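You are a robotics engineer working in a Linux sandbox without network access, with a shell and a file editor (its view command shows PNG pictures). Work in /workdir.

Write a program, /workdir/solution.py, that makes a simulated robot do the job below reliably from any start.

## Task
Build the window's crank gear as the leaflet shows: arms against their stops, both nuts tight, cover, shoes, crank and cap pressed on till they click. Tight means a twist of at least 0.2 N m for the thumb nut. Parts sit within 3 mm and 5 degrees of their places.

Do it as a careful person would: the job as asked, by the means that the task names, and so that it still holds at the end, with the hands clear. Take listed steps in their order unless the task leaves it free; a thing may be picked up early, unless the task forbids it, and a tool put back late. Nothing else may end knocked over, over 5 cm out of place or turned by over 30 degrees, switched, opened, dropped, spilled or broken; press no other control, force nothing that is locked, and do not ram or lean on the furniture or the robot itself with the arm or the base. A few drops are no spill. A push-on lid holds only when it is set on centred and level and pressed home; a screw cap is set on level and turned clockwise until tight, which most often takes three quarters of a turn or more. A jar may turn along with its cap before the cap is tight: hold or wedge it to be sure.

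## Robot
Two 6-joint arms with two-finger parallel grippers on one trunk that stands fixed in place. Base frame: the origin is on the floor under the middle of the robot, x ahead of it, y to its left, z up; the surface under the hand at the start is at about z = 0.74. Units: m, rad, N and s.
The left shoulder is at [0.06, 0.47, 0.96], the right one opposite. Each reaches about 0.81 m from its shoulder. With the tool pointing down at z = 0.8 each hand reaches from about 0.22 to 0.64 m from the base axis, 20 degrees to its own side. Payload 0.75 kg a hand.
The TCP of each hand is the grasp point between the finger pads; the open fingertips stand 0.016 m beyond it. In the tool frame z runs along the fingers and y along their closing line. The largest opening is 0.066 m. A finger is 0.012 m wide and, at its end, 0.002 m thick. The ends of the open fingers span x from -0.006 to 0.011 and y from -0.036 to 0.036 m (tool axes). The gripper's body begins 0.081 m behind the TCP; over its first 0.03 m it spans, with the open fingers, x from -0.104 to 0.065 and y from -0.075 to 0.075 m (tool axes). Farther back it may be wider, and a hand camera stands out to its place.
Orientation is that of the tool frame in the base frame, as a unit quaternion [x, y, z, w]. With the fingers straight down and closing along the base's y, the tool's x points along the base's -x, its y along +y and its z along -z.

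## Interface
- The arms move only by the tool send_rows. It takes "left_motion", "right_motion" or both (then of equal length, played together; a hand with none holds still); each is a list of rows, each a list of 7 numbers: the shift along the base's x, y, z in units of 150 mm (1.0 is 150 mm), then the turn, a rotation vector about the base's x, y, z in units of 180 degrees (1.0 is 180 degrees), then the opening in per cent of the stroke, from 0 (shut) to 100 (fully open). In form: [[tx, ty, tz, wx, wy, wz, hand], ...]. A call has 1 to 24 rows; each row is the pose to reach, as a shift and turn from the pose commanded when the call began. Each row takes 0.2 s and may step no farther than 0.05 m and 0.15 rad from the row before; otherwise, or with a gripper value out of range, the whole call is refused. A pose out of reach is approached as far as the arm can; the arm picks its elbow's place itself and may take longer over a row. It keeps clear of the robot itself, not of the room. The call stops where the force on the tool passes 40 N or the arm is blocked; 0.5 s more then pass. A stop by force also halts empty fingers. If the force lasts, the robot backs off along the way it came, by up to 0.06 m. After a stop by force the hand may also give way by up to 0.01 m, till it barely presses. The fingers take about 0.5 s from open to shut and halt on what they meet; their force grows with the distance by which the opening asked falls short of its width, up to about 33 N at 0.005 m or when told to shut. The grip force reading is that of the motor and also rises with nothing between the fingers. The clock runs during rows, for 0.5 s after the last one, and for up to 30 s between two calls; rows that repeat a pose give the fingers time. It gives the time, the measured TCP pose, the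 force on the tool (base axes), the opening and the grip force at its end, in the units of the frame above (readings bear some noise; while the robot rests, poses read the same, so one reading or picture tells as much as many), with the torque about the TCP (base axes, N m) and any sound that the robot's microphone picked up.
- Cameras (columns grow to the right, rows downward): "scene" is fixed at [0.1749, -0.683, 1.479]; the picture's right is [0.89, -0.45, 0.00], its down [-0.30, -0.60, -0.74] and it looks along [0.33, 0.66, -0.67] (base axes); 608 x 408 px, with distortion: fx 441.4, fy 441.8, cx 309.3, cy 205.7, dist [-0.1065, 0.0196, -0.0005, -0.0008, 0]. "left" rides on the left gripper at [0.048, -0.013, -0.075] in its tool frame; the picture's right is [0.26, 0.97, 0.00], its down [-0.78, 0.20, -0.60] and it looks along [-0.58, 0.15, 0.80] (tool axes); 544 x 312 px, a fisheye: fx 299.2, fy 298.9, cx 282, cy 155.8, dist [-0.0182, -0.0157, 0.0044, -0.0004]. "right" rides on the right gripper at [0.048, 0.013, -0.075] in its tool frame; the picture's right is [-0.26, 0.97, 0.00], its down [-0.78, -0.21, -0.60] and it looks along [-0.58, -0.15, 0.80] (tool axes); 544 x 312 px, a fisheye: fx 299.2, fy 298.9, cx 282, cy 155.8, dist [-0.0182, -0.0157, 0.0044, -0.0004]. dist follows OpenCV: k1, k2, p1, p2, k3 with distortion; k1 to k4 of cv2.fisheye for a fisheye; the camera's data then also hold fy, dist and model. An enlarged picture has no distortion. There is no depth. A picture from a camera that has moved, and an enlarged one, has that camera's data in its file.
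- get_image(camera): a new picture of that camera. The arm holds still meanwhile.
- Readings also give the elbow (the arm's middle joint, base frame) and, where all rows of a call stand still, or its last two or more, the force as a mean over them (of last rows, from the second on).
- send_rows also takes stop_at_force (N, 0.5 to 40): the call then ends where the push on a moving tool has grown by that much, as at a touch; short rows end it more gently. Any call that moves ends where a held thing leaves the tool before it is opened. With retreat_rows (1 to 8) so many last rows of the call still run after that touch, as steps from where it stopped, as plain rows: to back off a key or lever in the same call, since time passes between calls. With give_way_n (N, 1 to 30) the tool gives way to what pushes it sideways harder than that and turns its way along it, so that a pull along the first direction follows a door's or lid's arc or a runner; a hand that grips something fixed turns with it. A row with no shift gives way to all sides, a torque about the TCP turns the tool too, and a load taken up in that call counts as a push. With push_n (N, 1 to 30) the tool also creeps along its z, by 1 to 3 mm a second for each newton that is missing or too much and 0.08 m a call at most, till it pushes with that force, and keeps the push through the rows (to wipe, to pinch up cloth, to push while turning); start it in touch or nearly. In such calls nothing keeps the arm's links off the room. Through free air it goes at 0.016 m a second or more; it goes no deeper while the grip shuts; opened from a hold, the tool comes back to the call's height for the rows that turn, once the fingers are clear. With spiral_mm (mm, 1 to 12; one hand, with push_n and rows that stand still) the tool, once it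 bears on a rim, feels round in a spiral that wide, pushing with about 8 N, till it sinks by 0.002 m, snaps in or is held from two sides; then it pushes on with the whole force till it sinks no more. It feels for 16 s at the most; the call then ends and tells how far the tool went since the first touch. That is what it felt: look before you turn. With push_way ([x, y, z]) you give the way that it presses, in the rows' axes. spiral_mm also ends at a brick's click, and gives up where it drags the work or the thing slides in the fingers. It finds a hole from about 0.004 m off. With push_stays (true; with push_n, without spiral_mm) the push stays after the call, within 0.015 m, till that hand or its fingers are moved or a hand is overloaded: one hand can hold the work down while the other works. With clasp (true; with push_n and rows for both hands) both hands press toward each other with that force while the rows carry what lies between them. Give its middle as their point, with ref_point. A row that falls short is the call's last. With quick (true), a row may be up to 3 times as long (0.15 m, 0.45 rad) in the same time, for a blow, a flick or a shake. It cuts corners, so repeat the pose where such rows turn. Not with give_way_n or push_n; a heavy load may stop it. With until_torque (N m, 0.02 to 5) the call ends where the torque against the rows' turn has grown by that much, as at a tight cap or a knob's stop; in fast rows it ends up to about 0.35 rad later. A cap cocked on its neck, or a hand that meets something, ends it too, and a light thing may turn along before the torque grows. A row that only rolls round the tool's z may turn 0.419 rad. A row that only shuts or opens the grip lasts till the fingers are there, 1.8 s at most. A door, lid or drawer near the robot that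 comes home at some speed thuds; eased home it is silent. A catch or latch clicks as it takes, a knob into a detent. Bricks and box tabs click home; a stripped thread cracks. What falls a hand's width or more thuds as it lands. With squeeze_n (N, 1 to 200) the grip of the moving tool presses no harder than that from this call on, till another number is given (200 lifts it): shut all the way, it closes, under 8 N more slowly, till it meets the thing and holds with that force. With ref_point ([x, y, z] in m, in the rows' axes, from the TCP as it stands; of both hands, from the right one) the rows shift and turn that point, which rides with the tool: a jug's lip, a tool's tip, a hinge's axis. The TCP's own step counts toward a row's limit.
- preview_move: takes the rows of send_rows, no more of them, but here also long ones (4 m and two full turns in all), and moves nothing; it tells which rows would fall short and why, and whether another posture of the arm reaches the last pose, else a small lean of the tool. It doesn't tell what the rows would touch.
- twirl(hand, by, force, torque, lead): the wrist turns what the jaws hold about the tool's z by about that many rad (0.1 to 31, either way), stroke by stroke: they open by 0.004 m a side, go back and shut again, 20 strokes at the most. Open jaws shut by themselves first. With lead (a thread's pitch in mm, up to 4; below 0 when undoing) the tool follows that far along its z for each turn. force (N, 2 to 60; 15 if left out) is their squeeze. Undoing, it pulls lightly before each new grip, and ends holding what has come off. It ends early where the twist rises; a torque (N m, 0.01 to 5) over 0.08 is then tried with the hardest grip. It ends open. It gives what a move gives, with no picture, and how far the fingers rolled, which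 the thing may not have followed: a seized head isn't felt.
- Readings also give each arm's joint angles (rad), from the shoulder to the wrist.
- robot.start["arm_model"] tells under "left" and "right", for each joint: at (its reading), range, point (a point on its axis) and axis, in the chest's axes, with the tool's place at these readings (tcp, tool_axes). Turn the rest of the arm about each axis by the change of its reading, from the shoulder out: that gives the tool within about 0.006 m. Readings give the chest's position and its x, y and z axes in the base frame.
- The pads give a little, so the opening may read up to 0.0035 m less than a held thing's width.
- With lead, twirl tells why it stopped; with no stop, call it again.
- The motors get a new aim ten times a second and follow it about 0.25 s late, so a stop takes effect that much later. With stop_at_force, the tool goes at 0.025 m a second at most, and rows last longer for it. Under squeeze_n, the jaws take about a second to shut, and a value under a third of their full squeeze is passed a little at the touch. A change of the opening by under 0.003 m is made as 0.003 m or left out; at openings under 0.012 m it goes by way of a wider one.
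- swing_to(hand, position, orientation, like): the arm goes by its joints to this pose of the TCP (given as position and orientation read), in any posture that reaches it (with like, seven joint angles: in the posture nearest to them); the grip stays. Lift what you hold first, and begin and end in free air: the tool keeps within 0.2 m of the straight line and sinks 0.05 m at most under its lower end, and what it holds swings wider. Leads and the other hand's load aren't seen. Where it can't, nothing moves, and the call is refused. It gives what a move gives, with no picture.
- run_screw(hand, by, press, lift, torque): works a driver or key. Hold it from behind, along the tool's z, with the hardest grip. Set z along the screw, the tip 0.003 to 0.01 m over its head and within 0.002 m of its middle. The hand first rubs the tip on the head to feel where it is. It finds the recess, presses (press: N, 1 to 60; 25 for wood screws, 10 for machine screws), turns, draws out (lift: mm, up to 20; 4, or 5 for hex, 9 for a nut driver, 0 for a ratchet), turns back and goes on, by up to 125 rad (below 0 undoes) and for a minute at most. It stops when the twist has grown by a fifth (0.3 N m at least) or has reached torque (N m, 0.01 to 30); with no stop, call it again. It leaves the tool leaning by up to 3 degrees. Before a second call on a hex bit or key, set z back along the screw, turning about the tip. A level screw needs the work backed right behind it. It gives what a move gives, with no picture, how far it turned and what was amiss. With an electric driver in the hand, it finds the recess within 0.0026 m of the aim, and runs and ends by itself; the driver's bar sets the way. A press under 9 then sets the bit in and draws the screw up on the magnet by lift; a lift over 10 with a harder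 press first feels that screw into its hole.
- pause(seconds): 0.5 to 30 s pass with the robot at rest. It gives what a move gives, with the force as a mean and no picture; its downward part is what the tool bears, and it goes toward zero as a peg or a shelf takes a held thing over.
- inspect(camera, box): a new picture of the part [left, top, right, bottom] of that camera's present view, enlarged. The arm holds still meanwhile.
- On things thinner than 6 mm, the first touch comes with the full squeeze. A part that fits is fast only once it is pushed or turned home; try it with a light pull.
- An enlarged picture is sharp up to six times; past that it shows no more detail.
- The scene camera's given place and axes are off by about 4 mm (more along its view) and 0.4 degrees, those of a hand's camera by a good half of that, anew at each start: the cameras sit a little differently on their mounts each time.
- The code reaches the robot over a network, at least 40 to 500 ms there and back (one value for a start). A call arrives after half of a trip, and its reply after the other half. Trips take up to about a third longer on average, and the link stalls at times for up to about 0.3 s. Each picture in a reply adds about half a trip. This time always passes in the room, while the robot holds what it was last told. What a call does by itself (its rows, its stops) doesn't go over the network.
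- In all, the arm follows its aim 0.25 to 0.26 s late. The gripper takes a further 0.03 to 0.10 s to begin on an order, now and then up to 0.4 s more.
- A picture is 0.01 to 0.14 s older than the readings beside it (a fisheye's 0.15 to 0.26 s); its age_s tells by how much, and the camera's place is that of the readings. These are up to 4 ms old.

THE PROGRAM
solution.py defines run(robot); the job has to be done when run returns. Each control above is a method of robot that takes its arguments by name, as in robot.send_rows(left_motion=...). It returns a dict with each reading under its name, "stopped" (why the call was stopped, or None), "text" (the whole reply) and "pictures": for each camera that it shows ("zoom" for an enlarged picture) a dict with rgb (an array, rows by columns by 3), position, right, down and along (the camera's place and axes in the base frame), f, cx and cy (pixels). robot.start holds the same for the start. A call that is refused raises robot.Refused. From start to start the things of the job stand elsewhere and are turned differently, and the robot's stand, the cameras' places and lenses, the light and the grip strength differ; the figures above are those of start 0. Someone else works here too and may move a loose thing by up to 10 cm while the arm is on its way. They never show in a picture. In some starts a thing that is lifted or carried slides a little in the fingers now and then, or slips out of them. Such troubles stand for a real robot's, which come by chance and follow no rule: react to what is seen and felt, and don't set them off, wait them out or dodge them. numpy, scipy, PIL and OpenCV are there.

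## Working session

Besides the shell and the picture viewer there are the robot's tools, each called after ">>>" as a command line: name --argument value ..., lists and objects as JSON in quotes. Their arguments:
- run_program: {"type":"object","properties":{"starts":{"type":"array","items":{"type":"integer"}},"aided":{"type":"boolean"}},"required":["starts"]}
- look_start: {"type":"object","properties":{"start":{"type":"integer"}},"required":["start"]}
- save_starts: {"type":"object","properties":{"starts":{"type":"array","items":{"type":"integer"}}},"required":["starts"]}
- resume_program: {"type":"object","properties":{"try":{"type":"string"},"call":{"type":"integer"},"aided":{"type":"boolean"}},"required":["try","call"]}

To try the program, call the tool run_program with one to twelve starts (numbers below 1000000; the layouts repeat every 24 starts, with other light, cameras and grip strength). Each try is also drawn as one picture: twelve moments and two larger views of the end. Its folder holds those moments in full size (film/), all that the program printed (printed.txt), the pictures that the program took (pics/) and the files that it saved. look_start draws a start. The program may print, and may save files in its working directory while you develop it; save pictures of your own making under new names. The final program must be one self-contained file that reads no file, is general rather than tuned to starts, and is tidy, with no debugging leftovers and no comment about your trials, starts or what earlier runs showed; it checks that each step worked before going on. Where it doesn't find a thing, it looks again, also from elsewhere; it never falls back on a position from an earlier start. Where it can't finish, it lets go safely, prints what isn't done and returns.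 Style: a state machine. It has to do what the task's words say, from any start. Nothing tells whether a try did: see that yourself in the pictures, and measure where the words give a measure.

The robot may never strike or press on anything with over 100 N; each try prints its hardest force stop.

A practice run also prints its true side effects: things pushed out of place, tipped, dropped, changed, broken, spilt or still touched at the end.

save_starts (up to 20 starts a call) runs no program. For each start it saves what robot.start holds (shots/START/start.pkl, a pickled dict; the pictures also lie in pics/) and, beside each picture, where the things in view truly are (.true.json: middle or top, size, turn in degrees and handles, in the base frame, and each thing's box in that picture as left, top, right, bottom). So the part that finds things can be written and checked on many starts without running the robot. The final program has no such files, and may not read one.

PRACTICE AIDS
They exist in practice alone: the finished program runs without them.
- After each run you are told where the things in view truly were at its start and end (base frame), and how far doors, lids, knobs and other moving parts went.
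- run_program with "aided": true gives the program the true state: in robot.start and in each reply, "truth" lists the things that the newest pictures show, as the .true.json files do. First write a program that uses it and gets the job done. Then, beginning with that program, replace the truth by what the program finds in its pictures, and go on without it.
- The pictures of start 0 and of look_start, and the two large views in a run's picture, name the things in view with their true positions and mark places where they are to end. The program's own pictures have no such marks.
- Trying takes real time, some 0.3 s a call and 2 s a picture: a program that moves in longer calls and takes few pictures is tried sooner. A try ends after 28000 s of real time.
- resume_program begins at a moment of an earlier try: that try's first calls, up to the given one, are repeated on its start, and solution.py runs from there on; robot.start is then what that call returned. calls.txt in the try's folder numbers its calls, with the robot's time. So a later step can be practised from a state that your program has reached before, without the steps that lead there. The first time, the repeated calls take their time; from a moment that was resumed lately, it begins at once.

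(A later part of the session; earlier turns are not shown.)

```bash
cd /workdir && cat src/h_plan.py src/i_cell.py
```

```text
# ---------------------------------------------------------------- choosing grasps

LEANS = np.radians([-25, -10, 0, 10, 17, 24, 30, 35, 40, 45, 50])
NEVER = 1e3
DETOUR = 5


class Grasp:
    """The tool's pose on a part, the part's width between the fingers, and a price for using it.

    Only a firm grasp is good for fitting the part."""

    def __init__(self, kind, pose, width, play, price, firm=True):
        self.kind, self.pose, self.width, self.price, self.firm = kind, pose, width, price, firm
        self.opening, self.release = min(STROKE, width + 2 * play), min(STROKE, width + 2 * min(play, 0.004))
        self.leeway = np.array([4 if kind in (LEVER, PLATE, COVER) and play else 1.5, 2.2,
                                1.4 if kind in (LEVER, RING, BEARING) else 2]) * MM
        self.dip = 12 * MM * (kind is COVER and play > 0)
        self.points = np.vstack([hand_points(width), hand_points(self.opening)[:FINGER_POINTS]])

    def fits(self):
        return self.kind.shape.distance(carry(self.pose, hand_points(self.opening))).min() > -0.2 * MM


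def grasps_at(kind, x, y, floor, width, headings=(0,), play=6, price=0.0, tip=TOE):
    """Grasps (mm, degrees) that close level through an upright line, with the fingertips just above a floor."""
    found = []
    for heading, lean in itertools.product(np.radians(headings), LEANS):
        axes = attitude(heading, lean)
        below = (tip @ axes.T)[2] - (hand_points(0)[:FINGER_POINTS] @ axes.T)[:, 2].min()
        pose = frame(np.array([x, y, floor]) * MM + below * UP - axes @ tip, axes)
        found.append(Grasp(kind, pose, width * MM, play * MM, price))
    return found


def tipping_grasps(kind, point, width, closing=(0, 1, 0), count=24):
    """Grasps (mm) from all round a closing line through a point, by which a part can be tipped over or upright."""
    found = []
    for angle in np.arange(count) * WHOLE / count:
        along = rot(angle * np.array(closing)) @ np.roll(closing, 1)
        axes = np.c_[np.cross(closing, along), closing, along]
        found.append(Grasp(kind, frame(np.array(point) * MM - axes @ (TOE - 3 * MM * UP), axes), width * MM, 5 * MM, 2, False))
    return found


def fitting(grasps):
    return [grasp for grasp in grasps if grasp.fits]


@functools.cache
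def grasps_of(kind):
    def rounded(floor, middle, width, play=6):
        return grasps_at(kind, 0, 0, floor, width, play=play) + tipping_grasps(kind, (0, 0, middle), width)

    both, phases = (0, 180), np.arange(0, 45, 7.5)
    return fitting({
        BEARING: lambda: rounded(5, 7, 16),
        BUSHING: lambda: rounded(6, 11, 15),
        RING: lambda: rounded(0.8, 6, 25.9),
        NUT: lambda: rounded(3.5, 9, 24.9),
        COLLAR: lambda: rounded(4.5, 9.5, 23.7, 4.5),
        SHOE: lambda: rounded(3, 7, 18),
        CAP: lambda: rounded(1.5, 6, 22.2),
        LEVER: lambda: [g for x in (36, 55, 75) for g in grasps_at(kind, x, 0, 4.4, 8, both, 4, (x - 36) / 20)]
        + [g for s in (1, -1) for g in grasps_at(kind, -1.9, -2.3 * s, 2, 46.4, np.add(both, 140.6 * s), 4, 6)],
        SPINDLE: lambda: grasps_at(kind, 0, 0, 36, 9.9, phases)
        + tipping_grasps(kind, (0, 0, 34), 9.9, rot_z(np.pi / 8)[:, 1]),
        PLATE: lambda: grasps_at(kind, 21, -18.4, 7, 6.2, both) + grasps_at(kind, 21, -18.4, 7, 37, (90, -90), 4, 1),
        COVER: lambda: [g for x in (-20, 0, 20) for g in grasps_at(kind, x, -11.4, 13, 59, both, price=abs(x) / 20)],
        CRANK: lambda: grasps_at(kind, 0, 0, 2.5, 24, np.add.outer(both, np.arange(-30, 31, 15)).ravel())
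        + [g for s in (1, -1) for g in tipping_grasps(kind, (KNOB, 0, 23), 17, (s, 0, 0), 48)
           + tipping_grasps(kind, (30, 0, 4), 7.2, (0, 0, s))],
    }[kind]())


@functools.cache
def presses_of(kind):
    """Poses of the fingertips on top of a part, for pressing it home."""
    around, edge = np.arange(0, 360, 15), np.array([9, 0, 16]) * MM
    x, y, floor, width, headings = {SHOE: (0, 0, 14, 0, [0]), CAP: (0, 0, 13.5, 0, [0]), CRANK: (0, 0, 15.2, 13, around),
                                    COVER: (3, -11.4, 25, 0, around)}[kind]
    return fitting(grasps_at(kind, x, y, floor, width, headings, 0, tip=edge))


@functools.cache
def nudges_of(kind):
    """Grasps by which a fitted part can be turned where it is."""
    if kind in (LEVER, CRANK):
        x, floor, width = (ARM_PIN, 6, 5.6) if kind is LEVER else (KNOB, 17, 17)
        return fitting(grasps_at(kind, x, 0, floor, width, np.arange(0, 360, 15), 5))
    return [grasp for grasp in grasps_of(kind) if grasp.firm]


class Terrain:
    """How high things stand on the table, grown sideways by several margins."""

    MARGINS = ((1.5, NEVER), (3, 4), (6, 1), (10, 0.3))
    STAND = Shape(Prism(box(-278, -233, 7, 53), 0, 30))

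    def __init__(self, jig, parts):
        self.jig = jig.pose
        points = np.vstack([carry(p.pose, p.kind.shape.cloud) for p in (jig, *parts)] + [carry(jig.pose, self.STAND.cloud)])
        points = points[np.argsort(points[:, 2])]
        heights = np.zeros(((BENCH[1] - BENCH[0]) / MM).astype(int) + 1, np.float32)
        heights[self.cells(points)] = points[:, 2] + 0.5 * MM
        self.heights = [cv2.dilate(heights, cv2.getStructuringElement(cv2.MORPH_ELLIPSE, (int(2 * margin) | 1,) * 2))
                        for margin, _ in self.MARGINS]
        self.wide = cv2.dilate(self.heights[-1], np.ones((21, 21)))
        self.floor = np.maximum(cv2.morphologyEx(heights, cv2.MORPH_CLOSE, np.ones((3, 3))), TABLE)

    @staticmethod
    def cells(points):
        spots = ((np.clip(points[..., :2], *BENCH) - BENCH[0]) / MM).astype(int)
        return spots[..., 0], spots[..., 1]

    def walls(self, points):
        """How high the stations on either side and the leaflet behind may stand at these points."""
        x, y, _ = np.moveaxis(carry(inverse(self.jig), points), -1, 0)
        sides = np.minimum(3 * (np.abs(x) - 0.31), np.where(y > -0.125, 0.12, 0.065)) * (y < 0.115)
        return TABLE + np.maximum(np.maximum(sides, 2.5 * (y - 0.115)), 0)

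    def ground(self, points):
        """The heights at which these points can be carried."""
        return np.clip(np.maximum(self.wide[self.cells(points)], self.walls(points)) + 0.016, TABLE + 0.022, TABLE + 0.14)

    def crowding(self, points):
        """A price for how near the points come to things."""
        cells, z = self.cells(points), points[..., 2]
        price = NEVER * ((z.min(-1) < TABLE - 0.5 * MM) | near_body(points))
        for heights, (_, toll) in zip(self.heights, self.MARGINS):
            price = np.maximum(price, toll * (z < heights[cells]).any(-1))
        return price + np.maximum(self.walls(points) - z, 0).max(-1) / 0.015

    def clearance(self, points):
        return (points[:, 2] - self.floor[self.cells(points)]).min()

    def levels(self, region):
        """The heights within a region on which something could have come to lie, each with the box round it."""
        (i0, i1), (j0, j1) = self.cells(region)
        floor = self.floor[i0:i1, j0:j1]
        steps = np.ceil((floor - TABLE - 1e-3) / 0.009)
        for step in np.unique(steps[steps > 0]):
            cells = np.argwhere(steps == step)
            if len(cells) > 150:
                yield np.median(floor[steps == step]), BENCH[0] + (np.array([cells.min(0), cells.max(0)]) + [i0, j0]) * MM

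    def settled(self, part, eye):
        """The part as it would come to rest on what is under it, keeping its place as seen from the eye."""
        slopes = np.array(list(itertools.product(np.arange(-0.4, 0.41, 0.025), repeat=2)))
        pose, shape = part.pose, part.kind.shape
        for _ in range(2):
            points, centre = carry(pose, shape.sample), carry(pose, shape.cloud.mean(0))
            lifts = (self.floor[self.cells(points)] - points[:, 2] - slopes @ (points - centre)[:, :2].T).max(1)
            best = np.argmin(lifts + 0.003 * norm(slopes))
            shift = (eye - centre) * lifts[best] / (eye[2] - centre[2])
            pose = frame(centre + shift, rot([slopes[best, 1], -slopes[best, 0], 0])) @ frame(-centre) @ pose
        return Part(part.kind, pose, part.merit)


def strain(q):
    """A price for postures in which the arm moves unevenly or nears a joint's end."""
    price = (np.maximum(1.05 - q[..., 2], 0) / 0.27) ** 2 + (q[..., 3] / 1.3) ** 2 + (q[..., 5] / 2.3) ** 4
    price += (np.maximum(q[..., 2] - 2.2, 0) / 0.3) ** 2 + (np.maximum(0.55 - q[..., 4], 0) / 0.2) ** 2
    return np.where(usable(q), price, NEVER)


def lean_of(tools):
    return np.arctan2(-tools[..., 2, 0], -tools[..., 2, 2])


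def tool_prices(arms, tools, grasp, terrain, headroom):
    """For each arm, the price of having the tool at each of these poses and of coming down to it."""
    prices = np.full((len(arms), len(tools)), NEVER)
    down = np.flatnonzero((tools[:, 2, 2] < -0.55) & (np.abs(tools[:, 2, 1]) < 0.45))
    if len(down):
        T, lean = tools[down], lean_of(tools[down])
        above = T + headroom * np.outer([0, 0, 1, 0], [0, 0, 0, 1])
        prices[:, down] = [np.maximum(strain(arm.joints(T)), 0.6 * strain(arm.joints(above))) for arm in arms]
        prices[:, down] += 0.5 * (((lean - 0.15) / 0.6) ** 2 + (lean < -0.05)) + 4 * np.abs(T[:, 2, 1])
    reached = np.flatnonzero(prices.min(0) < NEVER / 2)
    if len(reached):
        T = tools[reached]
        prices[:, reached] += terrain.crowding(grasp.points @ np.swapaxes(T[:, :3, :3], 1, 2) + T[:, None, :3, 3])
    return prices


class Holds:
    """For each arm and grasp, the price of holding a part at a pose, and the best turn of the part for it."""

    def __init__(self, arms, grasps, pose, terrain, headroom=0.04):
        self.arms, self.grasps, posed = arms, grasps, pose @ grasps[0].kind.turns
        prices = np.stack([tool_prices(arms, posed @ g.pose, g, terrain, headroom) + g.price / 2 for g in grasps], 1)
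        self.prices, self.poses = prices.min(2), posed[prices.argmin(2)]

    def to(self, goal, tolls=0):
        """The cheapest carry from this pose to that of other holds."""
        prices = self.prices + goal.prices + tolls
        best = np.unravel_index(prices.argmin(), prices.shape)
        return Move(self.arms[best[0]], self.grasps[best[1]], self.poses[best], goal.poses[best], prices[best])


class Move:
    """One carry: which arm takes the part by which grasp, and the part's pose before and after."""

    def __init__(self, arm, grasp, start, goal, price):
        self.arm, self.grasp, self.start, self.goal, self.price = arm, grasp, start, goal, price


def free_spots(kind, rest, terrain, most):
    """Poses on the mat in front of the jig where a part could be set down for a while."""
    spots = []
    for x, y, yaw in np.random.default_rng(0).uniform([-0.22, -0.235, 0], [0.22, -0.065, kind.period_at(rest)], (1500, 3)):
        lying = frame(axes=rot_z(yaw)) @ rest
        pose = terrain.jig @ frame([x, y, 0] - carry(lying, kind.shape.middle) * [1, 1, 0]) @ lying
        points = carry(pose, kind.shape.sample)
        across, along, _ = carry(inverse(terrain.jig), points).T
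        if along.min() > -0.255 and np.abs(across).max() < 0.27 and not terrain.heights[-1][terrain.cells(points)].any():
            spots.append(pose)
            if len(spots) == most:
                break
    return spots


def route(part, start, goal, terrain, tolls, direct=True):
    """The first of the carries that take a part from its holds to those of its seat, and the price of them all.

    The first carry ends on the mat where the part has to be turned, tipped or handed to the other arm."""
    kind = part.kind
    move = start.to(goal, tolls)
    if direct and move.price < 1.5 * DETOUR:
        return move, move.price, True
    rests = kind.rests[:1] if part.rest is kind.rests[0] else kind.rests[kind is SPINDLE:]
    stops = [Holds(start.arms, start.grasps, pose, terrain)
             for rest in rests for pose in free_spots(kind, rest, terrain, 60 if kind.period_at(rest) else 30)]
    nodes = [start, *stops, goal]
    prices = np.array([node.prices.ravel() for node in nodes])
    hops = np.array([(prices + row).min(1) for row in prices + np.ravel(tolls)]) + DETOUR * (4 if kind is SPINDLE else 1)
    hops[0, -1] += NEVER * (not direct)
    totals, onward = dijkstra(hops.T, indices=len(nodes) - 1, return_predecessors=True)
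    return start.to(nodes[onward[0]], tolls), totals[0] - DETOUR, nodes[onward[0]] is goal


# ---------------------------------------------------------------- the leaflet

class Seat:
    """A part's place in the jig (mm, degrees) and how it gets there.

    The part engages at each of its gates above its place, and the fingers can bring it down to drop above it.
    Its guide is the seat of the loose part that it goes onto, with the point on that part at which they first meet.
    It is fast when it needs no more pressing or screwing, and done when it has also been seen in its place."""

    def __init__(self, kind, place, z, gates, drop=0, yaw=0, guide=None):
        self.kind, self.pose = kind, frame(np.array([*place, z]) * MM, rot_z(np.radians(yaw)))
        self.gates, self.drop, self.guide = np.array(gates) * MM, drop * MM, guide
        self.part, self.fast, self.done = None, kind not in (NUT, *SNAPS), False


def mirrored(place):
    return -place[0], place[1]


def leaflet():
    """The seats in the order of the leaflet."""
    pivots, posts, pins = ((p, mirrored(p)) for p in (PIVOT, POST, (PIVOT[0] + ARM_PIN, STOPPED)))
    levers = [Seat(LEVER, pivots[0], 24, [15.5], yaw=0.3), Seat(LEVER, pivots[1], 24, [15.5], yaw=179.7)]
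    spindle = Seat(SPINDLE, BORE, 14, [10], yaw=71.5)
    top = (spindle, (0, 0, 72))
    crank = Seat(CRANK, BORE, 74, [12], yaw=29.5, guide=top)
    return [Seat(BEARING, BORE, 12, [10], 5), *(Seat(BUSHING, p, 22, [23.5]) for p in pivots),
            *levers,
            *(Seat(RING, p, 32, [7.5], 1) for p in pivots), spindle,
            Seat(PLATE, (0, 0), 41.2, [44.8, 16.8], guide=top),
            *(Seat(NUT, p, 46, [12]) for p in posts), Seat(COLLAR, BORE, 41, [45, 5], 2, guide=top),
            Seat(COVER, (0, 0), 46, [18], guide=top),
            *(Seat(SHOE, p, 28, [9.3], guide=(lever, (ARM_PIN, 0, 13))) for p, lever in zip(pins, levers)),
            crank,
            Seat(CAP, BORE, 89.2, [5.8], guide=(crank, (0, 0, 21)))]


# ---------------------------------------------------------------- the work cell

class Cell:
    """The two arms, the jig, the parts as last seen, and the phantoms: parts that were not there after all."""

    def __init__(self, robot):
        self.robot, self.jig, self.parts, self.phantoms = robot, None, [], []
        self.arms = [Arm(robot, side) for side in ("left", "right")]
        self.busy, self.trained = None, set()

    def rest(self):
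        if self.busy:
            self.busy.park()
        self.busy = None

    def engage(self, arm):
        """Makes room for this arm, and lets it learn its errors at its first turn."""
        if self.busy is not arm:
            self.rest()
            self.busy = arm
        if arm not in self.trained:
            self.train(arm)

    def bodies(self, *without):
        return [part.body for part in self.parts if part not in without]

    def others(self, *without):
        return [self.jig.body, *self.bodies(*without)]

    def terrain(self, *without):
        return Terrain(self.jig, [part for part in self.parts if part not in without])

    def viewpoint(self, arm, place, distance, lean=0.2, swing=0.0, roll=0.0):
        """Joint readings at which the hand's camera has a place well in view from about this far, or None."""
        heading, ground = np.arctan2(*(place - arm.shoulder[:3, 3])[1::-1]) + swing, self.terrain().ground
        for farther, more in itertools.product((0, 0.04, 0.08), sorted(np.arange(-0.6, 0.4, 0.05), key=abs)):
            axes = attitude(heading, lean + more) @ rot_z(roll)
            eye = frame(axes=axes) @ arm.eye()
            q = arm.joints(frame(place - (distance + farther) * unit(eye[:3, 2] + 0.15 * eye[:3, 1]) - eye[:3, 3], axes))
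            points = arm.extent(q)
            if usable(q) and 0.7 < q[2] < 2.45 and not near_body(points - 0.01) and (points[:, 2] > ground(points)).all():
                return q
        return None

    def view_of(self, place, distance, swing=0.0):
        """A picture of a place by a hand's camera, that of the busy arm if it gets there; or None."""
        for arm in sorted(self.arms, key=lambda a: (a is not self.busy, -a.outward * place[1])):
            if (q := self.viewpoint(arm, place, distance, swing=swing)) is not None:
                self.engage(arm)
                arm.travel(q, STROKE)
                return arm.picture()
        return None

    def train(self, arm):
        """Shows the arm its own fingers, and the jig from several sides."""
        found = 0
        for aside, distance, lean, swing, roll, opening in [(0.02, 0.29, 0.1, 0, 0, 0.066), (0.04, 0.25, 0.3, 0.35, 0, 0.045),
                                                            (0, 0.26, 0.3, -0.4, 0.6, 0.03), (0.03, 0.25, 0.1, 0.1, -0.9, 0.066)]:
            q = self.viewpoint(arm, self.jig.pose[:3, 3] + [0, aside * arm.outward, 0.03], distance, lean, swing, roll)
            if q is not None:
                arm.travel(q, opening)
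                view = arm.picture()
                view.blockers = []
                arm.sight(view, finger_edges(arm.width))
                view.blockers = [(finger_shape(arm.width), inverse(arm.eye()))]
                found += arm.sight(view, *self.jig.body, self.bodies()) is not None
        if found < 2:
            raise Setback(f"the {arm.side} hand's camera does not find the jig")
        self.trained.add(arm)

    def overview(self):
        """Enlarged pictures of the whole bench from the scene camera."""
        whole = View(self.robot.start["pictures"]["scene"])
        x, y = (np.linspace(a + 0.02, b - 0.02, 40) for a, b in BENCH.T)
        pixels = whole.project(np.stack([*np.meshgrid(x, y), np.full((40, 40), TABLE)], -1).reshape(-1, 3))
        pixels = pixels[whole.shows(pixels)]
        size = whole.size / np.clip(1 / (0.55 * MM * whole.scale_at(np.r_[BENCH.mean(0), TABLE])), 2, 6)
        views = []
        for tile in np.unique(((pixels - pixels.min(0)) / (0.9 * size)).astype(int), axis=0):
            low = np.clip(pixels.min(0) + (0.9 * tile - 0.05) * size, 0, whole.size - size)
            reply = self.robot.inspect(camera="scene", box=[int(c) for c in (*low, *(low + size))])
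            views.append(View(reply["pictures"]["zoom"]))
        return Plan(views, BENCH)

    def find_jig(self, plan):
        found = recognise(plan, JIG, JIG.rests)
        if not found or found[0].merit < 0.5:
            raise Setback("the jig is not to be seen")
        pose = found[0].pose
        self.jig = Part(JIG, frame([*pose[:2, 3], TABLE], rot_z(yaw_of(pose))))

    def missing(self, kinds=KINDS):
        return [kind for kind in kinds if sum(part.kind is kind for part in self.parts) < kind.count]

    def may_lie(self, part):
        """Whether a loose part could be there: at this station, and not where something else is."""
        x, y, _ = carry(inverse(self.jig.pose), part.middle)
        return abs(x) < 0.37 and y < 0.24 and not any(map(part.overlaps, [self.jig, *self.parts]))

    def admit(self, found, least):
        """Adds the best of these finds to the parts that are known. Gives those that are too faint for it."""
        for part in found:
            part.merit -= 0.08 * sum(p.kind is part.kind and part.overlaps(p) for p in self.phantoms)
        for part in sorted(found, key=lambda p: -p.merit):
            if part.merit > least and self.missing([part.kind]) and self.may_lie(part):
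                self.parts.append(part)
        return [part for part in found if self.missing([part.kind]) and self.may_lie(part)]

    def find_parts(self, plan):
        """Finds missing parts in the scene camera's plan, large ones first. Gives the places of faint or tipped ones."""
        def lay(part):
            return [part] if self.may_lie(part) else []

        for kinds, ways, least in ((KINDS[:5], 1, 0.55), (KINDS[5:], 1, 0.55), (KINDS, None, np.inf)):
            for part in (self.jig, *self.parts):
                plan.erase(part)
            faint = self.admit([part for kind in self.missing(kinds) for part in
                                recognise(plan, kind, kind.rests[:None if kind is CRANK else ways], lay)], least)
        return [part.middle for part in sorted(faint, key=lambda p: -p.merit)[:4]]

    def scan(self, view, place, least):
        """Finds missing parts in a hand camera's picture of a place: on the table, or on what stands there."""
        def lay(part):
            clearance = terrain.clearance(part.points)
            ways = [part] * int(clearance < 0.003)
            if clearance < -0.002:
                ways.append(terrain.settled(part, view.pose[:3, 3]))
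            return filter(self.may_lie, ways)

        terrain, region = self.terrain(), np.clip(place[:2] + [[-0.16], [0.16]], *BENCH)
        for level, area in [(TABLE, region), *terrain.levels(region)]:
            plan = Plan([view], area + [[-0.03], [0.03]], level)
            for part in (self.jig, *self.parts) if level == TABLE else ():
                plan.erase(part)
            found = [part for kind in self.missing() for part in recognise(plan, kind, kind.rests, lay, self.others())]
            note("scan", view, [(p.kind, p.pose) for p in sorted(found, key=lambda p: -p.merit)[:3]], level=float(level - TABLE), found=[(p.kind.name, round(float(p.merit), 2)) for p in sorted(found, key=lambda p: -p.merit)[:3]])  # dev
            self.admit(found, least)
            if not self.missing():
                break

    def spot(self, part):
        """Has a close look at a loose part, for where it lies and which way round."""
        view = self.view_of(part.middle, 0.2 + 0.6 * part.kind.shape.radius)
        if view:
            fits = [locate([view], part.kind.shape, pose, part.doubt(0.005, 0.06), self.others(part)) for pose in part.lookalikes]
            fit = fits[np.argmax([f.evidence * trust for f, trust in zip(fits, (1.1, 1))])]
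            misfit = colour_misfit([view], Part(part.kind, fit.pose))
            note("spot", view, [(part.kind, fit.pose)], score=fit.score, twist=fit.twist, misfit=misfit, ev=[round(float(f.evidence)) for f in fits], flip=fit is not fits[0])  # dev
            if fit.score < 0.5 or misfit > 4:
                self.phantoms.append(part)
                raise Setback(f"the {part.kind.name} is not where it was")
            part.pose = fit.pose
```

```bash
cd /workdir && cat src/j_handling.py
```

```text
# ---------------------------------------------------------------- taking and placing

class Search:
    """Where a hole may be, along and across the tool's heading, after the tries that missed it."""

    def __init__(self):
        ticks = np.arange(-5, 5.1, 0.25) * MM
        self.spots = np.stack(np.meshgrid(ticks, ticks), -1).reshape(-1, 2)
        self.chances = (1 + norm(self.spots / [0.7 * MM, 0.4 * MM]) ** 2 / 4) ** -3

    def miss(self, track):
        track = np.vstack([np.linspace(a, b, 6) for a, b in zip(track, track[1:] + track[-1:])])
        self.chances *= 1 - 0.8 * np.exp(-(norm(self.spots[:, None] - track).min(1) / (0.55 * MM)) ** 4)

    def best(self):
        return self.spots[cv2.GaussianBlur(self.chances.reshape(41, 41), (0, 0), 3, sigmaY=2).argmax()]


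class Handler(Cell):
    """Takes parts up and puts them down, by the eye in the hand.

    The part in the hand has a pose in the camera's frame: as it was grasped, and as it was last seen."""

    def __init__(self, robot):
        super().__init__(robot)
        self.part, self.grasp, self.grasped, self.seen, self.clarity = None, None, None, None, 0

    @property
    def held(self):
        """The held part's pose in the tool's frame."""
        return self.busy.eye() @ self.seen

    def carried(self, q=None):
        return self.busy.tool(q) @ self.held

    def tool_for(self, pose):
        return pose @ inverse(self.held)

    def reach(self, part, move):
        """Brings the fingers to a part that lies where it was last seen. Gives the pose in which they find it."""
        def look():
            views.append(arm.picture())
            fit = locate(views, kind.shape, move.start, part.doubt(0.002, 0.02), self.others(part))
            note("take", views[-1], [(kind, fit.pose)], score=fit.score, twist=fit.twist, swell=fit.swell)  # dev
            if fit.score < 0.45:
                raise Setback(f"the {kind.name} is not under the hand")
            return fit.pose

        arm, grasp, kind, views = move.arm, move.grasp, part.kind, []
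        self.engage(arm)
        tool = move.start @ grasp.pose
        clear = max(0, part.points[:, 2].max() - carry(tool, grasp.points)[:, 2].min()) + 0.008
        before = raised(tool, clear + 0.015) @ frame([0, 0, -0.025])
        points = carry(before, grasp.points)
        lift = (self.terrain(part).ground(points) - 0.01 - points[:, 2]).max()
        arm.travel(arm.joints(raised(before, max(0, lift))), grasp.opening)
        arm.glide(raised(look() @ grasp.pose, clear), stride=0.015)
        pose = look()
        for leeway in (1, 1, 1.2, 1.5, 2):
            miss = arm.land(raised(pose @ grasp.pose, grasp.dip))
            if grasp.dip and abs(miss[:3] @ tool[:3, 1]) < 2 * MM:
                arm.glide(pose @ grasp.pose, stride=0.004)
            pose = look()
            miss = gap(arm.tool(), pose @ grasp.pose)[:3] @ rot_z(heading_of(tool))
            note("landed", miss=miss)  # dev
            if (np.abs(miss) < leeway * grasp.leeway).all():
                return pose
        raise Setback(f"the fingers do not get to the {kind.name}")

    def grab(self, part, move):
        """Closes the fingers on a part."""
        arm, grasp = move.arm, move.grasp
        pose = self.reach(part, move)
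        arm.grip(0)
        note("closed", width=arm.width, want=grasp.width)  # dev
        if not -4.5 * MM < arm.width - grasp.width < 1.5 * MM or arm.width < 1 * MM:
            raise Setback(f"the fingers missed the {part.kind.name}")
        tool = arm.tool()
        part.pose = frame(tool[:3, 1] * (inverse(grasp.pose) - inverse(tool) @ pose)[1, 3]) @ pose
        self.part, self.grasp, self.clarity = part, grasp, 0.7
        self.seen = self.grasped = inverse(tool @ arm.eye()) @ part.pose
        arm.load, arm.girth, arm.clicks = carry(self.held, part.kind.shape.sample), max(1 * MM, arm.width - 3 * MM), 0

    def take(self, part, move):
        self.grab(part, move)
        move.arm.glide(raised(move.arm.tool(), 0.02), stride=0.01)
        self.study(move.arm.picture())

    def study(self, view):
        """Finds how the part sits in the fingers: as it was grasped, or else as it has slid or pivoted since."""
        kind, tool = self.part.kind, self.busy.tool(view.q)
        guess, toe, axes = view.pose @ self.grasped, carry(tool, TOE), np.kron(np.eye(2), tool[:3, :3])
        tight = spreads(*[0.0005] * 3, 0.012, 0.012, 0.015 if kind.period_at(guess) else 1e-4)
        loose = axes @ spreads(0.003, 0.0005, 0.003, 0.03, 0.08, 0.03) @ axes.T
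        fit = locate([view], kind.shape, guess, tight, pivot=toe)
        tilts = [0] if fit.score > self.clarity - 0.1 else np.arange(-0.6, 0.7, 0.2)
        slid = max((locate([view], kind.shape, about(toe, tilt * tool[:3, 1]) @ guess, loose, pivot=toe) for tilt in tilts),
                   key=lambda f: f.score)
        note("study", view, [(kind, (slid if slid.score > fit.score + 0.08 else fit).pose)], score=fit.score, twist=fit.twist, lscore=slid.score, SLID=gap(slid.pose, guess) if slid.score > fit.score + 0.08 else None, width=self.busy.width)  # dev
        if slid.score > fit.score + 0.08:
            fit, self.grasped = slid, inverse(view.pose) @ slid.pose
        if fit.score < 0.35:
            raise Setback(f"the {kind.name} does not sit in the fingers as it should")
        self.seen, self.part.pose, self.clarity = inverse(view.pose) @ fit.pose, fit.pose, fit.score
        self.busy.load = carry(self.held, kind.shape.sample)

    def bearings(self, view=None):
        """Takes a picture at the jig, for the arm's errors and for the part in the hand."""
        arm = self.busy
        view = view or arm.picture()
        if self.part:
            self.part.pose = view.pose @ self.seen
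        fit = arm.sight(view, *self.jig.body, self.bodies())
        note("sight", view, [(JIG, self.jig.pose)], **(dict(score=fit.score, twist=fit.twist, count=fit.count) if fit else {}))  # dev
        if self.part:
            self.study(view)
        return view

    def entry(self, seat, views, before):
        """How far the way into a seat lies to its side, where the part goes onto a loose one."""
        under, point = seat.guide[0], np.array(seat.guide[1]) * MM
        guide, lever = under.part, under.kind is LEVER
        doubt = level_doubt(3e-4, 3e-4, *((0.003, 0.015) if lever else (0.02, 0.03)))
        foot = guide.pose[:3, 3] - UP * (0.05 if guide.kind is CRANK else 0)
        fit = locate(views, guide.kind.shape, guide.pose, doubt, self.others(guide), foot)
        aside = carry(fit.pose, point) - (self.jig.pose @ (seat if lever else under).pose)[:3, 3]
        note("guide", views[-1], [(guide.kind, fit.pose)], score=fit.score, twist=fit.twist, count=fit.count, aside=aside)  # dev
        return aside * [1, 1, 0] if fit.score > 0.4 else before

    def descend(self, goal, depth):
        """Lowers the held part along the upright through a pose until it is held up. Gives its height over the pose."""
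        arm, before = self.busy, np.inf
        for _ in range(30):
            planned, height = (self.carried(q)[2, 3] - goal[2, 3] for q in (arm.plan, arm.q))
            note("down", planned=planned, off=np.r_[(self.carried()[:3, 3] - goal[:3, 3]) @ rot_z(heading_of(arm.tool())), gap(self.carried(), goal)[3:]], force=arm.force)  # dev
            if height - planned > (3.5 * MM if before - height < 1.2 * MM else 7 * MM) or planned < depth + 0.3 * MM:
                return height
            before = height
            arm.glide(self.tool_for(raised(goal, max(planned - 3.5 * MM, depth))), stride=0.003)
        raise Setback(f"the {self.part.kind.name} cannot be lowered")

    def peck(self, goal, gate, search):
        """Sets the part on the rim just short of the likeliest spot and slides it across. True if it sinks in."""
        arm, turn = self.busy, rot_z(heading_of(self.tool_for(goal)))
        spot, track = search.best(), []
        arm.land(self.tool_for(frame(turn @ [spot[0] - 0.5 * MM, spot[1], gate + 1 * MM]) @ goal), 0.008)
        for ahead, below in np.array([(-0.5, 2.5), (0, 4.5), (1.5, 5), (3, 5), (4.5, 5)]) * MM:
            track.append((self.carried()[:3, 3] - goal[:3, 3]) @ turn)
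            arm.glide(self.tool_for(frame(turn @ [spot[0] + ahead, spot[1], gate - below]) @ goal), stride=0.002)
            place = (self.carried()[:3, 3] - goal[:3, 3]) @ turn
            note("peck", spot=spot, was=track[-1] - [0, 0, gate], now=place - [0, 0, gate], force=arm.force)  # dev
            if place[2] < gate - 2.2 * MM:
                return True
            if place[0] > spot[0] + 1.5 * MM:
                break
        search.miss([p[:2] for p in (*track, place)])
        return False

    def thread(self, seat, goal, gate, depth, views):
        """Brings the held part through one gate and on to a depth, feeling for the hole wherever it is held up."""
        arm, kind, search, aside = self.busy, seat.kind, Search(), np.zeros(3)
        for twist in 2 * (0, 0, 0.1, -0.1, 0):
            aim, guided = goal @ frame(axes=rot_z(twist * (kind is SPINDLE))), seat.guide and gate == seat.gates[0]
            if guided:
                arm.glide(self.tool_for(frame(aside + UP * (gate + 0.013)) @ aim), stride=0.01)
            views.append(self.bearings())
            aside = self.entry(seat, views, aside) if guided else np.zeros(3)
            if self.peck(frame(aside) @ aim, gate, search):
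                if not guided or kind is SHOE:
                    aim = frame([*self.carried()[:2, 3], aim[2, 3]], aim[:3, :3])
                height = self.descend(aim, depth)
                if height < max(depth + 4 * MM, seat.drop + 2.5 * MM) or not seat.fast:
                    return height
                if height < gate - 4 * MM:
                    search, gate = Search(), height
            views = []
        raise Setback(f"the {kind.name} does not go in")

    def insert(self, seat, goal):
        """Carries the held part to its seat and brings it down there. Gives the height at which it comes to rest."""
        arm = self.busy
        arm.travel(arm.joints(self.tool_for(raised(goal, seat.gates[0] + 0.026))), ground=self.terrain(self.part).ground)
        views = [self.bearings()]
        if not seat.guide:
            arm.glide(self.tool_for(raised(goal, seat.gates[0] + 0.013)), stride=0.015)
        for gate, depth in zip(seat.gates, [*(seat.gates[1:] + 0.011), seat.drop - 6 * MM]):
            height = self.thread(seat, goal, gate, depth, views)
        return height

    def drop_load(self):
        """Notes that the hand no longer holds the part."""
        self.part.pose = self.carried()
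        self.part, self.busy.load, self.busy.girth = None, np.empty((0, 3)), -np.inf

    def withdraw(self, part, opening):
        """Stops pushing, sets the fingers and lifts them clear of a part."""
        arm = self.busy
        arm.ease()
        clear = part.points[:, 2].max() - arm.lowest(arm.q) + 0.008
        arm.glide(raised(arm.tool(), max(clear, 0.008)), opening=opening, stride=0.01)

    def let_go(self):
        part = self.part
        self.drop_load()
        self.withdraw(part, self.grasp.release)

    def set_down(self, goal):
        """Carries the held part to a free place and sets it down there."""
        arm, part = self.busy, self.part
        arm.travel(arm.joints(self.tool_for(raised(goal, 0.018))), ground=self.terrain(part).ground)
        self.study(arm.picture())
        arm.land(self.tool_for(raised(goal, 2 * MM)), 0.008)
        self.descend(goal, -4 * MM)
        self.let_go()
        part.pose = frame([*part.pose[:2, 3], goal[2, 3]], goal[:3, :3])

    def put_back(self, tool):
        """Lowers the held part under a pose of the tool until it is held up, and lets it go whatever happens."""
        arm = self.busy
        with contextlib.suppress(Setback):
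            arm.travel(arm.joints(raised(tool, 0.02)), ground=self.terrain(self.part).ground)
        with contextlib.suppress(Setback):
            self.descend(self.carried(arm.plan), TABLE - 0.006 - arm.lowest(arm.plan))
        self.let_go()


# ---------------------------------------------------------------- making fast

PITCH, THREAD = 1.25 * MM, 7.5 * MM      # a thumb nut starts so high over its seat
SNUG, TIGHT = 0.15, 0.3                  # N m beyond the arm's own friction


class Fitter(Handler):
    """Checks, presses, screws and aligns the parts that are on the jig."""

    def examine(self, part, doubt, pivot, near=False):
        """Where a part on the jig is within a doubt, seen from where the hand is or else from a new viewpoint; or None."""
        for swing in (None, 0, 0.6, -0.6)[not near:]:
            view = self.busy.picture() if swing is None else self.view_of(part.middle, 0.2, swing)
            if view:
                fit = locate([self.bearings(view)], *part.body, doubt, self.others(part), pivot)
                misfit = colour_misfit([view], Part(part.kind, fit.pose))
                note("check", view, [(part.kind, fit.pose)], score=fit.score, twist=fit.twist, misfit=misfit)  # dev
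                if fit.score > 0.45 and not 4 < misfit < np.inf:
                    return fit.pose
        return None

    def swing_of(self, seat, pose):
        """The pivot of a toothed arm, its shoe or the crank, and the turn about it that is missing at this pose."""
        here = inverse(self.jig.pose) @ pose
        if seat.kind is CRANK:
            return (self.jig.pose @ seat.pose)[:3, 3], wrap(yaw_of(seat.pose) - yaw_of(here))
        lever = seat if seat.kind is LEVER else seat.guide[0]
        end = carry(here, [ARM_PIN * MM * (seat is lever), 0, 0])
        return (self.jig.pose @ lever.pose)[:3, 3], np.sign(end[0]) * (STOPPED - end[1] / MM) / ARM_PIN

    def swing(self, seat):
        """Turns the crank in the hand the way it should point, or a toothed arm till it bears on its stop."""
        arm = self.busy
        arm.ease()
        pivot, turn = self.swing_of(seat, self.carried())
        if seat.kind is not CRANK:
            turn -= np.sign(seat.pose[0, 3]) * np.radians(1.3)
        arm.glide(about(pivot, turn * UP) @ arm.tool(), stride=0.001)
        note("swing", turn=float(turn), left=float(self.swing_of(seat, self.carried())[1]))  # dev

    def press_home(self, part, move):
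        """Presses on a part with the fingertips. True if it clicks."""
        arm = move.arm
        pose = self.reach(part, move)
        arm.clicks = 0
        arm.press(pose @ move.grasp.pose, (5, 10, 15, 19, 23, 27, 31, 35))
        arm.glide(raised(arm.tool(), 0.02), stride=0.01)
        return arm.clicks > 0

    def strokes(self, nut, counts):
        """The move and the falling headings with which a nut is best turned, in strokes of about so many tenths of a rad."""
        terrain, headings, found = self.terrain(nut), -np.arange(-np.pi, np.pi, 0.1), []
        poses = np.array([frame(nut.pose[:3, 3], rot_z(heading)) for heading in headings])
        for grasp in nudges_of(NUT):
            for arm, prices in zip(self.arms, tool_prices(self.arms, poses @ grasp.pose, grasp, terrain, 0.01)):
                for count in counts:
                    runs = np.lib.stride_tricks.sliding_window_view(prices, count)
                    totals = runs.mean(1) + 0.3 * runs.max(1) + (80 + 70 * lean_of(grasp.pose) ** 2) / count
                    first = totals.argmin()
                    move = Move(arm, grasp, poses[first], None, totals[first] + (arm is not self.busy))
                    found.append((move, headings[first:first + count]))
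        move, headings = min(found, key=lambda entry: entry[0].price)
        note("range", side=move.arm.side, lo=float(headings[-1]), hi=float(headings[0]), lean=float(np.degrees(lean_of(move.grasp.pose))), price=float(move.price))  # dev
        if move.price > NEVER / 4:
            raise Setback("the fingers have no room to turn the thumb nut")
        return move, headings

    def turn(self, nut, grasp, first, last, opening):
        """Sets the fingers and takes them round a nut from one heading to another.

        Gives the twist that the arm then feels, or None where the stroke was cut short."""
        arm, place = self.busy, nut.pose[:3, 3]
        headings = np.linspace(first, last, 2 + int(abs(first - last) / 0.05))
        went = arm.follow([arm.joints(frame(place, rot_z(heading)) @ grasp.pose) for heading in headings], opening)
        twist = arm.torque[2] + np.cross(arm.tool()[:3, 3] - place, arm.force)[2]
        note("turn", to=float(last), off=gap(arm.tool(), arm.tool(arm.plan))[[0, 1, 2, 5]], twist=float(twist), tq=float(arm.torque[2]), f=arm.force, width=arm.width)  # dev
        if opening == 0 and abs(arm.width - grasp.width) > 4.5 * MM:
            raise Setback("the fingers lost the thumb nut")
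        if opening > 0 and not went:
            raise Setback("the open fingers do not get round the thumb nut")
        return twist if went else None

    def turn_back(self, nut, grasp, last, first):
        """Opens the fingers and takes them back round a nut for a new stroke."""
        self.turn(nut, grasp, last, first, grasp.release)
        start = frame(nut.pose[:3, 3], rot_z(first)) @ grasp.pose
        if norm(gap(self.busy.tool(), start)[:3]) > 2.5 * MM:
            self.busy.land(start, 0.004)

    def gauge(self, nut, goal):
        """How high a nut stands over its seat, as a new picture shows it."""
        view = self.bearings()
        fit = locate([view], *nut.body, level_doubt(3e-4, 0.002, 0.005, 1e-4), self.others(nut))
        note("height", view, [(nut.kind, fit.pose)], score=fit.score, twist=fit.twist, height=fit.pose[2, 3] - goal[2, 3])  # dev
        if fit.score < 0.4:
            raise Setback("the thumb nut is not between the fingers")
        nut.pose = raised(goal, fit.pose[2, 3] - goal[2, 3])
        return fit.pose[2, 3] - goal[2, 3]

    def run_down(self, nut, goal):
        """Turns a nut down its thread in long strokes until it nearly bears."""
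        move, headings = self.strokes(nut, (28, 24, 20, 16, 12, 8))
        self.reach(nut, move)
        height = self.gauge(nut, goal)
        for _ in range(12):
            before = height
            for _ in range(3):
                span = min(headings[0] - headings[-1], WHOLE * (height - 0.4 * MM) / PITCH)
                if span > 0.3:
                    self.turn(nut, move.grasp, headings[0], headings[0] - span, 0)
                    height -= PITCH * span / WHOLE
                    nut.pose = raised(goal, height)
                    self.turn_back(nut, move.grasp, headings[0] - span, headings[0])
            expected, height = before - height, self.gauge(nut, goal)
            if height < 0.7 * MM:
                return self.withdraw(nut, move.grasp.release)
            if before - height < 0.3 * expected - 0.2 * MM:
                break
        raise Setback("the thumb nut does not go down its thread")

    def tighten(self, nut, goal):
        """Turns a nut in short steps until it is tight, or is snug and the fingers slide round it again and again."""
        move, headings = self.strokes(nut, (13,))
        marks, grasp = headings[::3], move.grasp
        self.reach(nut, move)
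        self.gauge(nut, goal)
        friction = [self.turn(nut, grasp, a, b, grasp.release) for a, b in zip(marks, marks[1:])]
        last, peaks_felt = marks[-1], []
        for _ in range(12):
            self.turn_back(nut, grasp, last, marks[0])
            twists = [0]
            for first, last, idle in zip(marks, marks[1:], friction):
                twist = self.turn(nut, grasp, first, last, 0)
                twists.append(0 if twist is None else twist - idle)
                if twist is None or twists[-1] > TIGHT or twists[-2] > SNUG:
                    break
            note("tighten", twists=[round(float(t), 2) for t in twists[1:]])  # dev
            peaks_felt.append(max(twists))
            if peaks_felt[-1] > TIGHT or sum(peak > SNUG for peak in peaks_felt) == 4:
                self.busy.ease()
                self.busy.grip(grasp.release)
                if self.gauge(nut, goal) > 0.7 * MM:
                    break
                return self.withdraw(nut, grasp.release)
        raise Setback("the thumb nut does not get tight")
```

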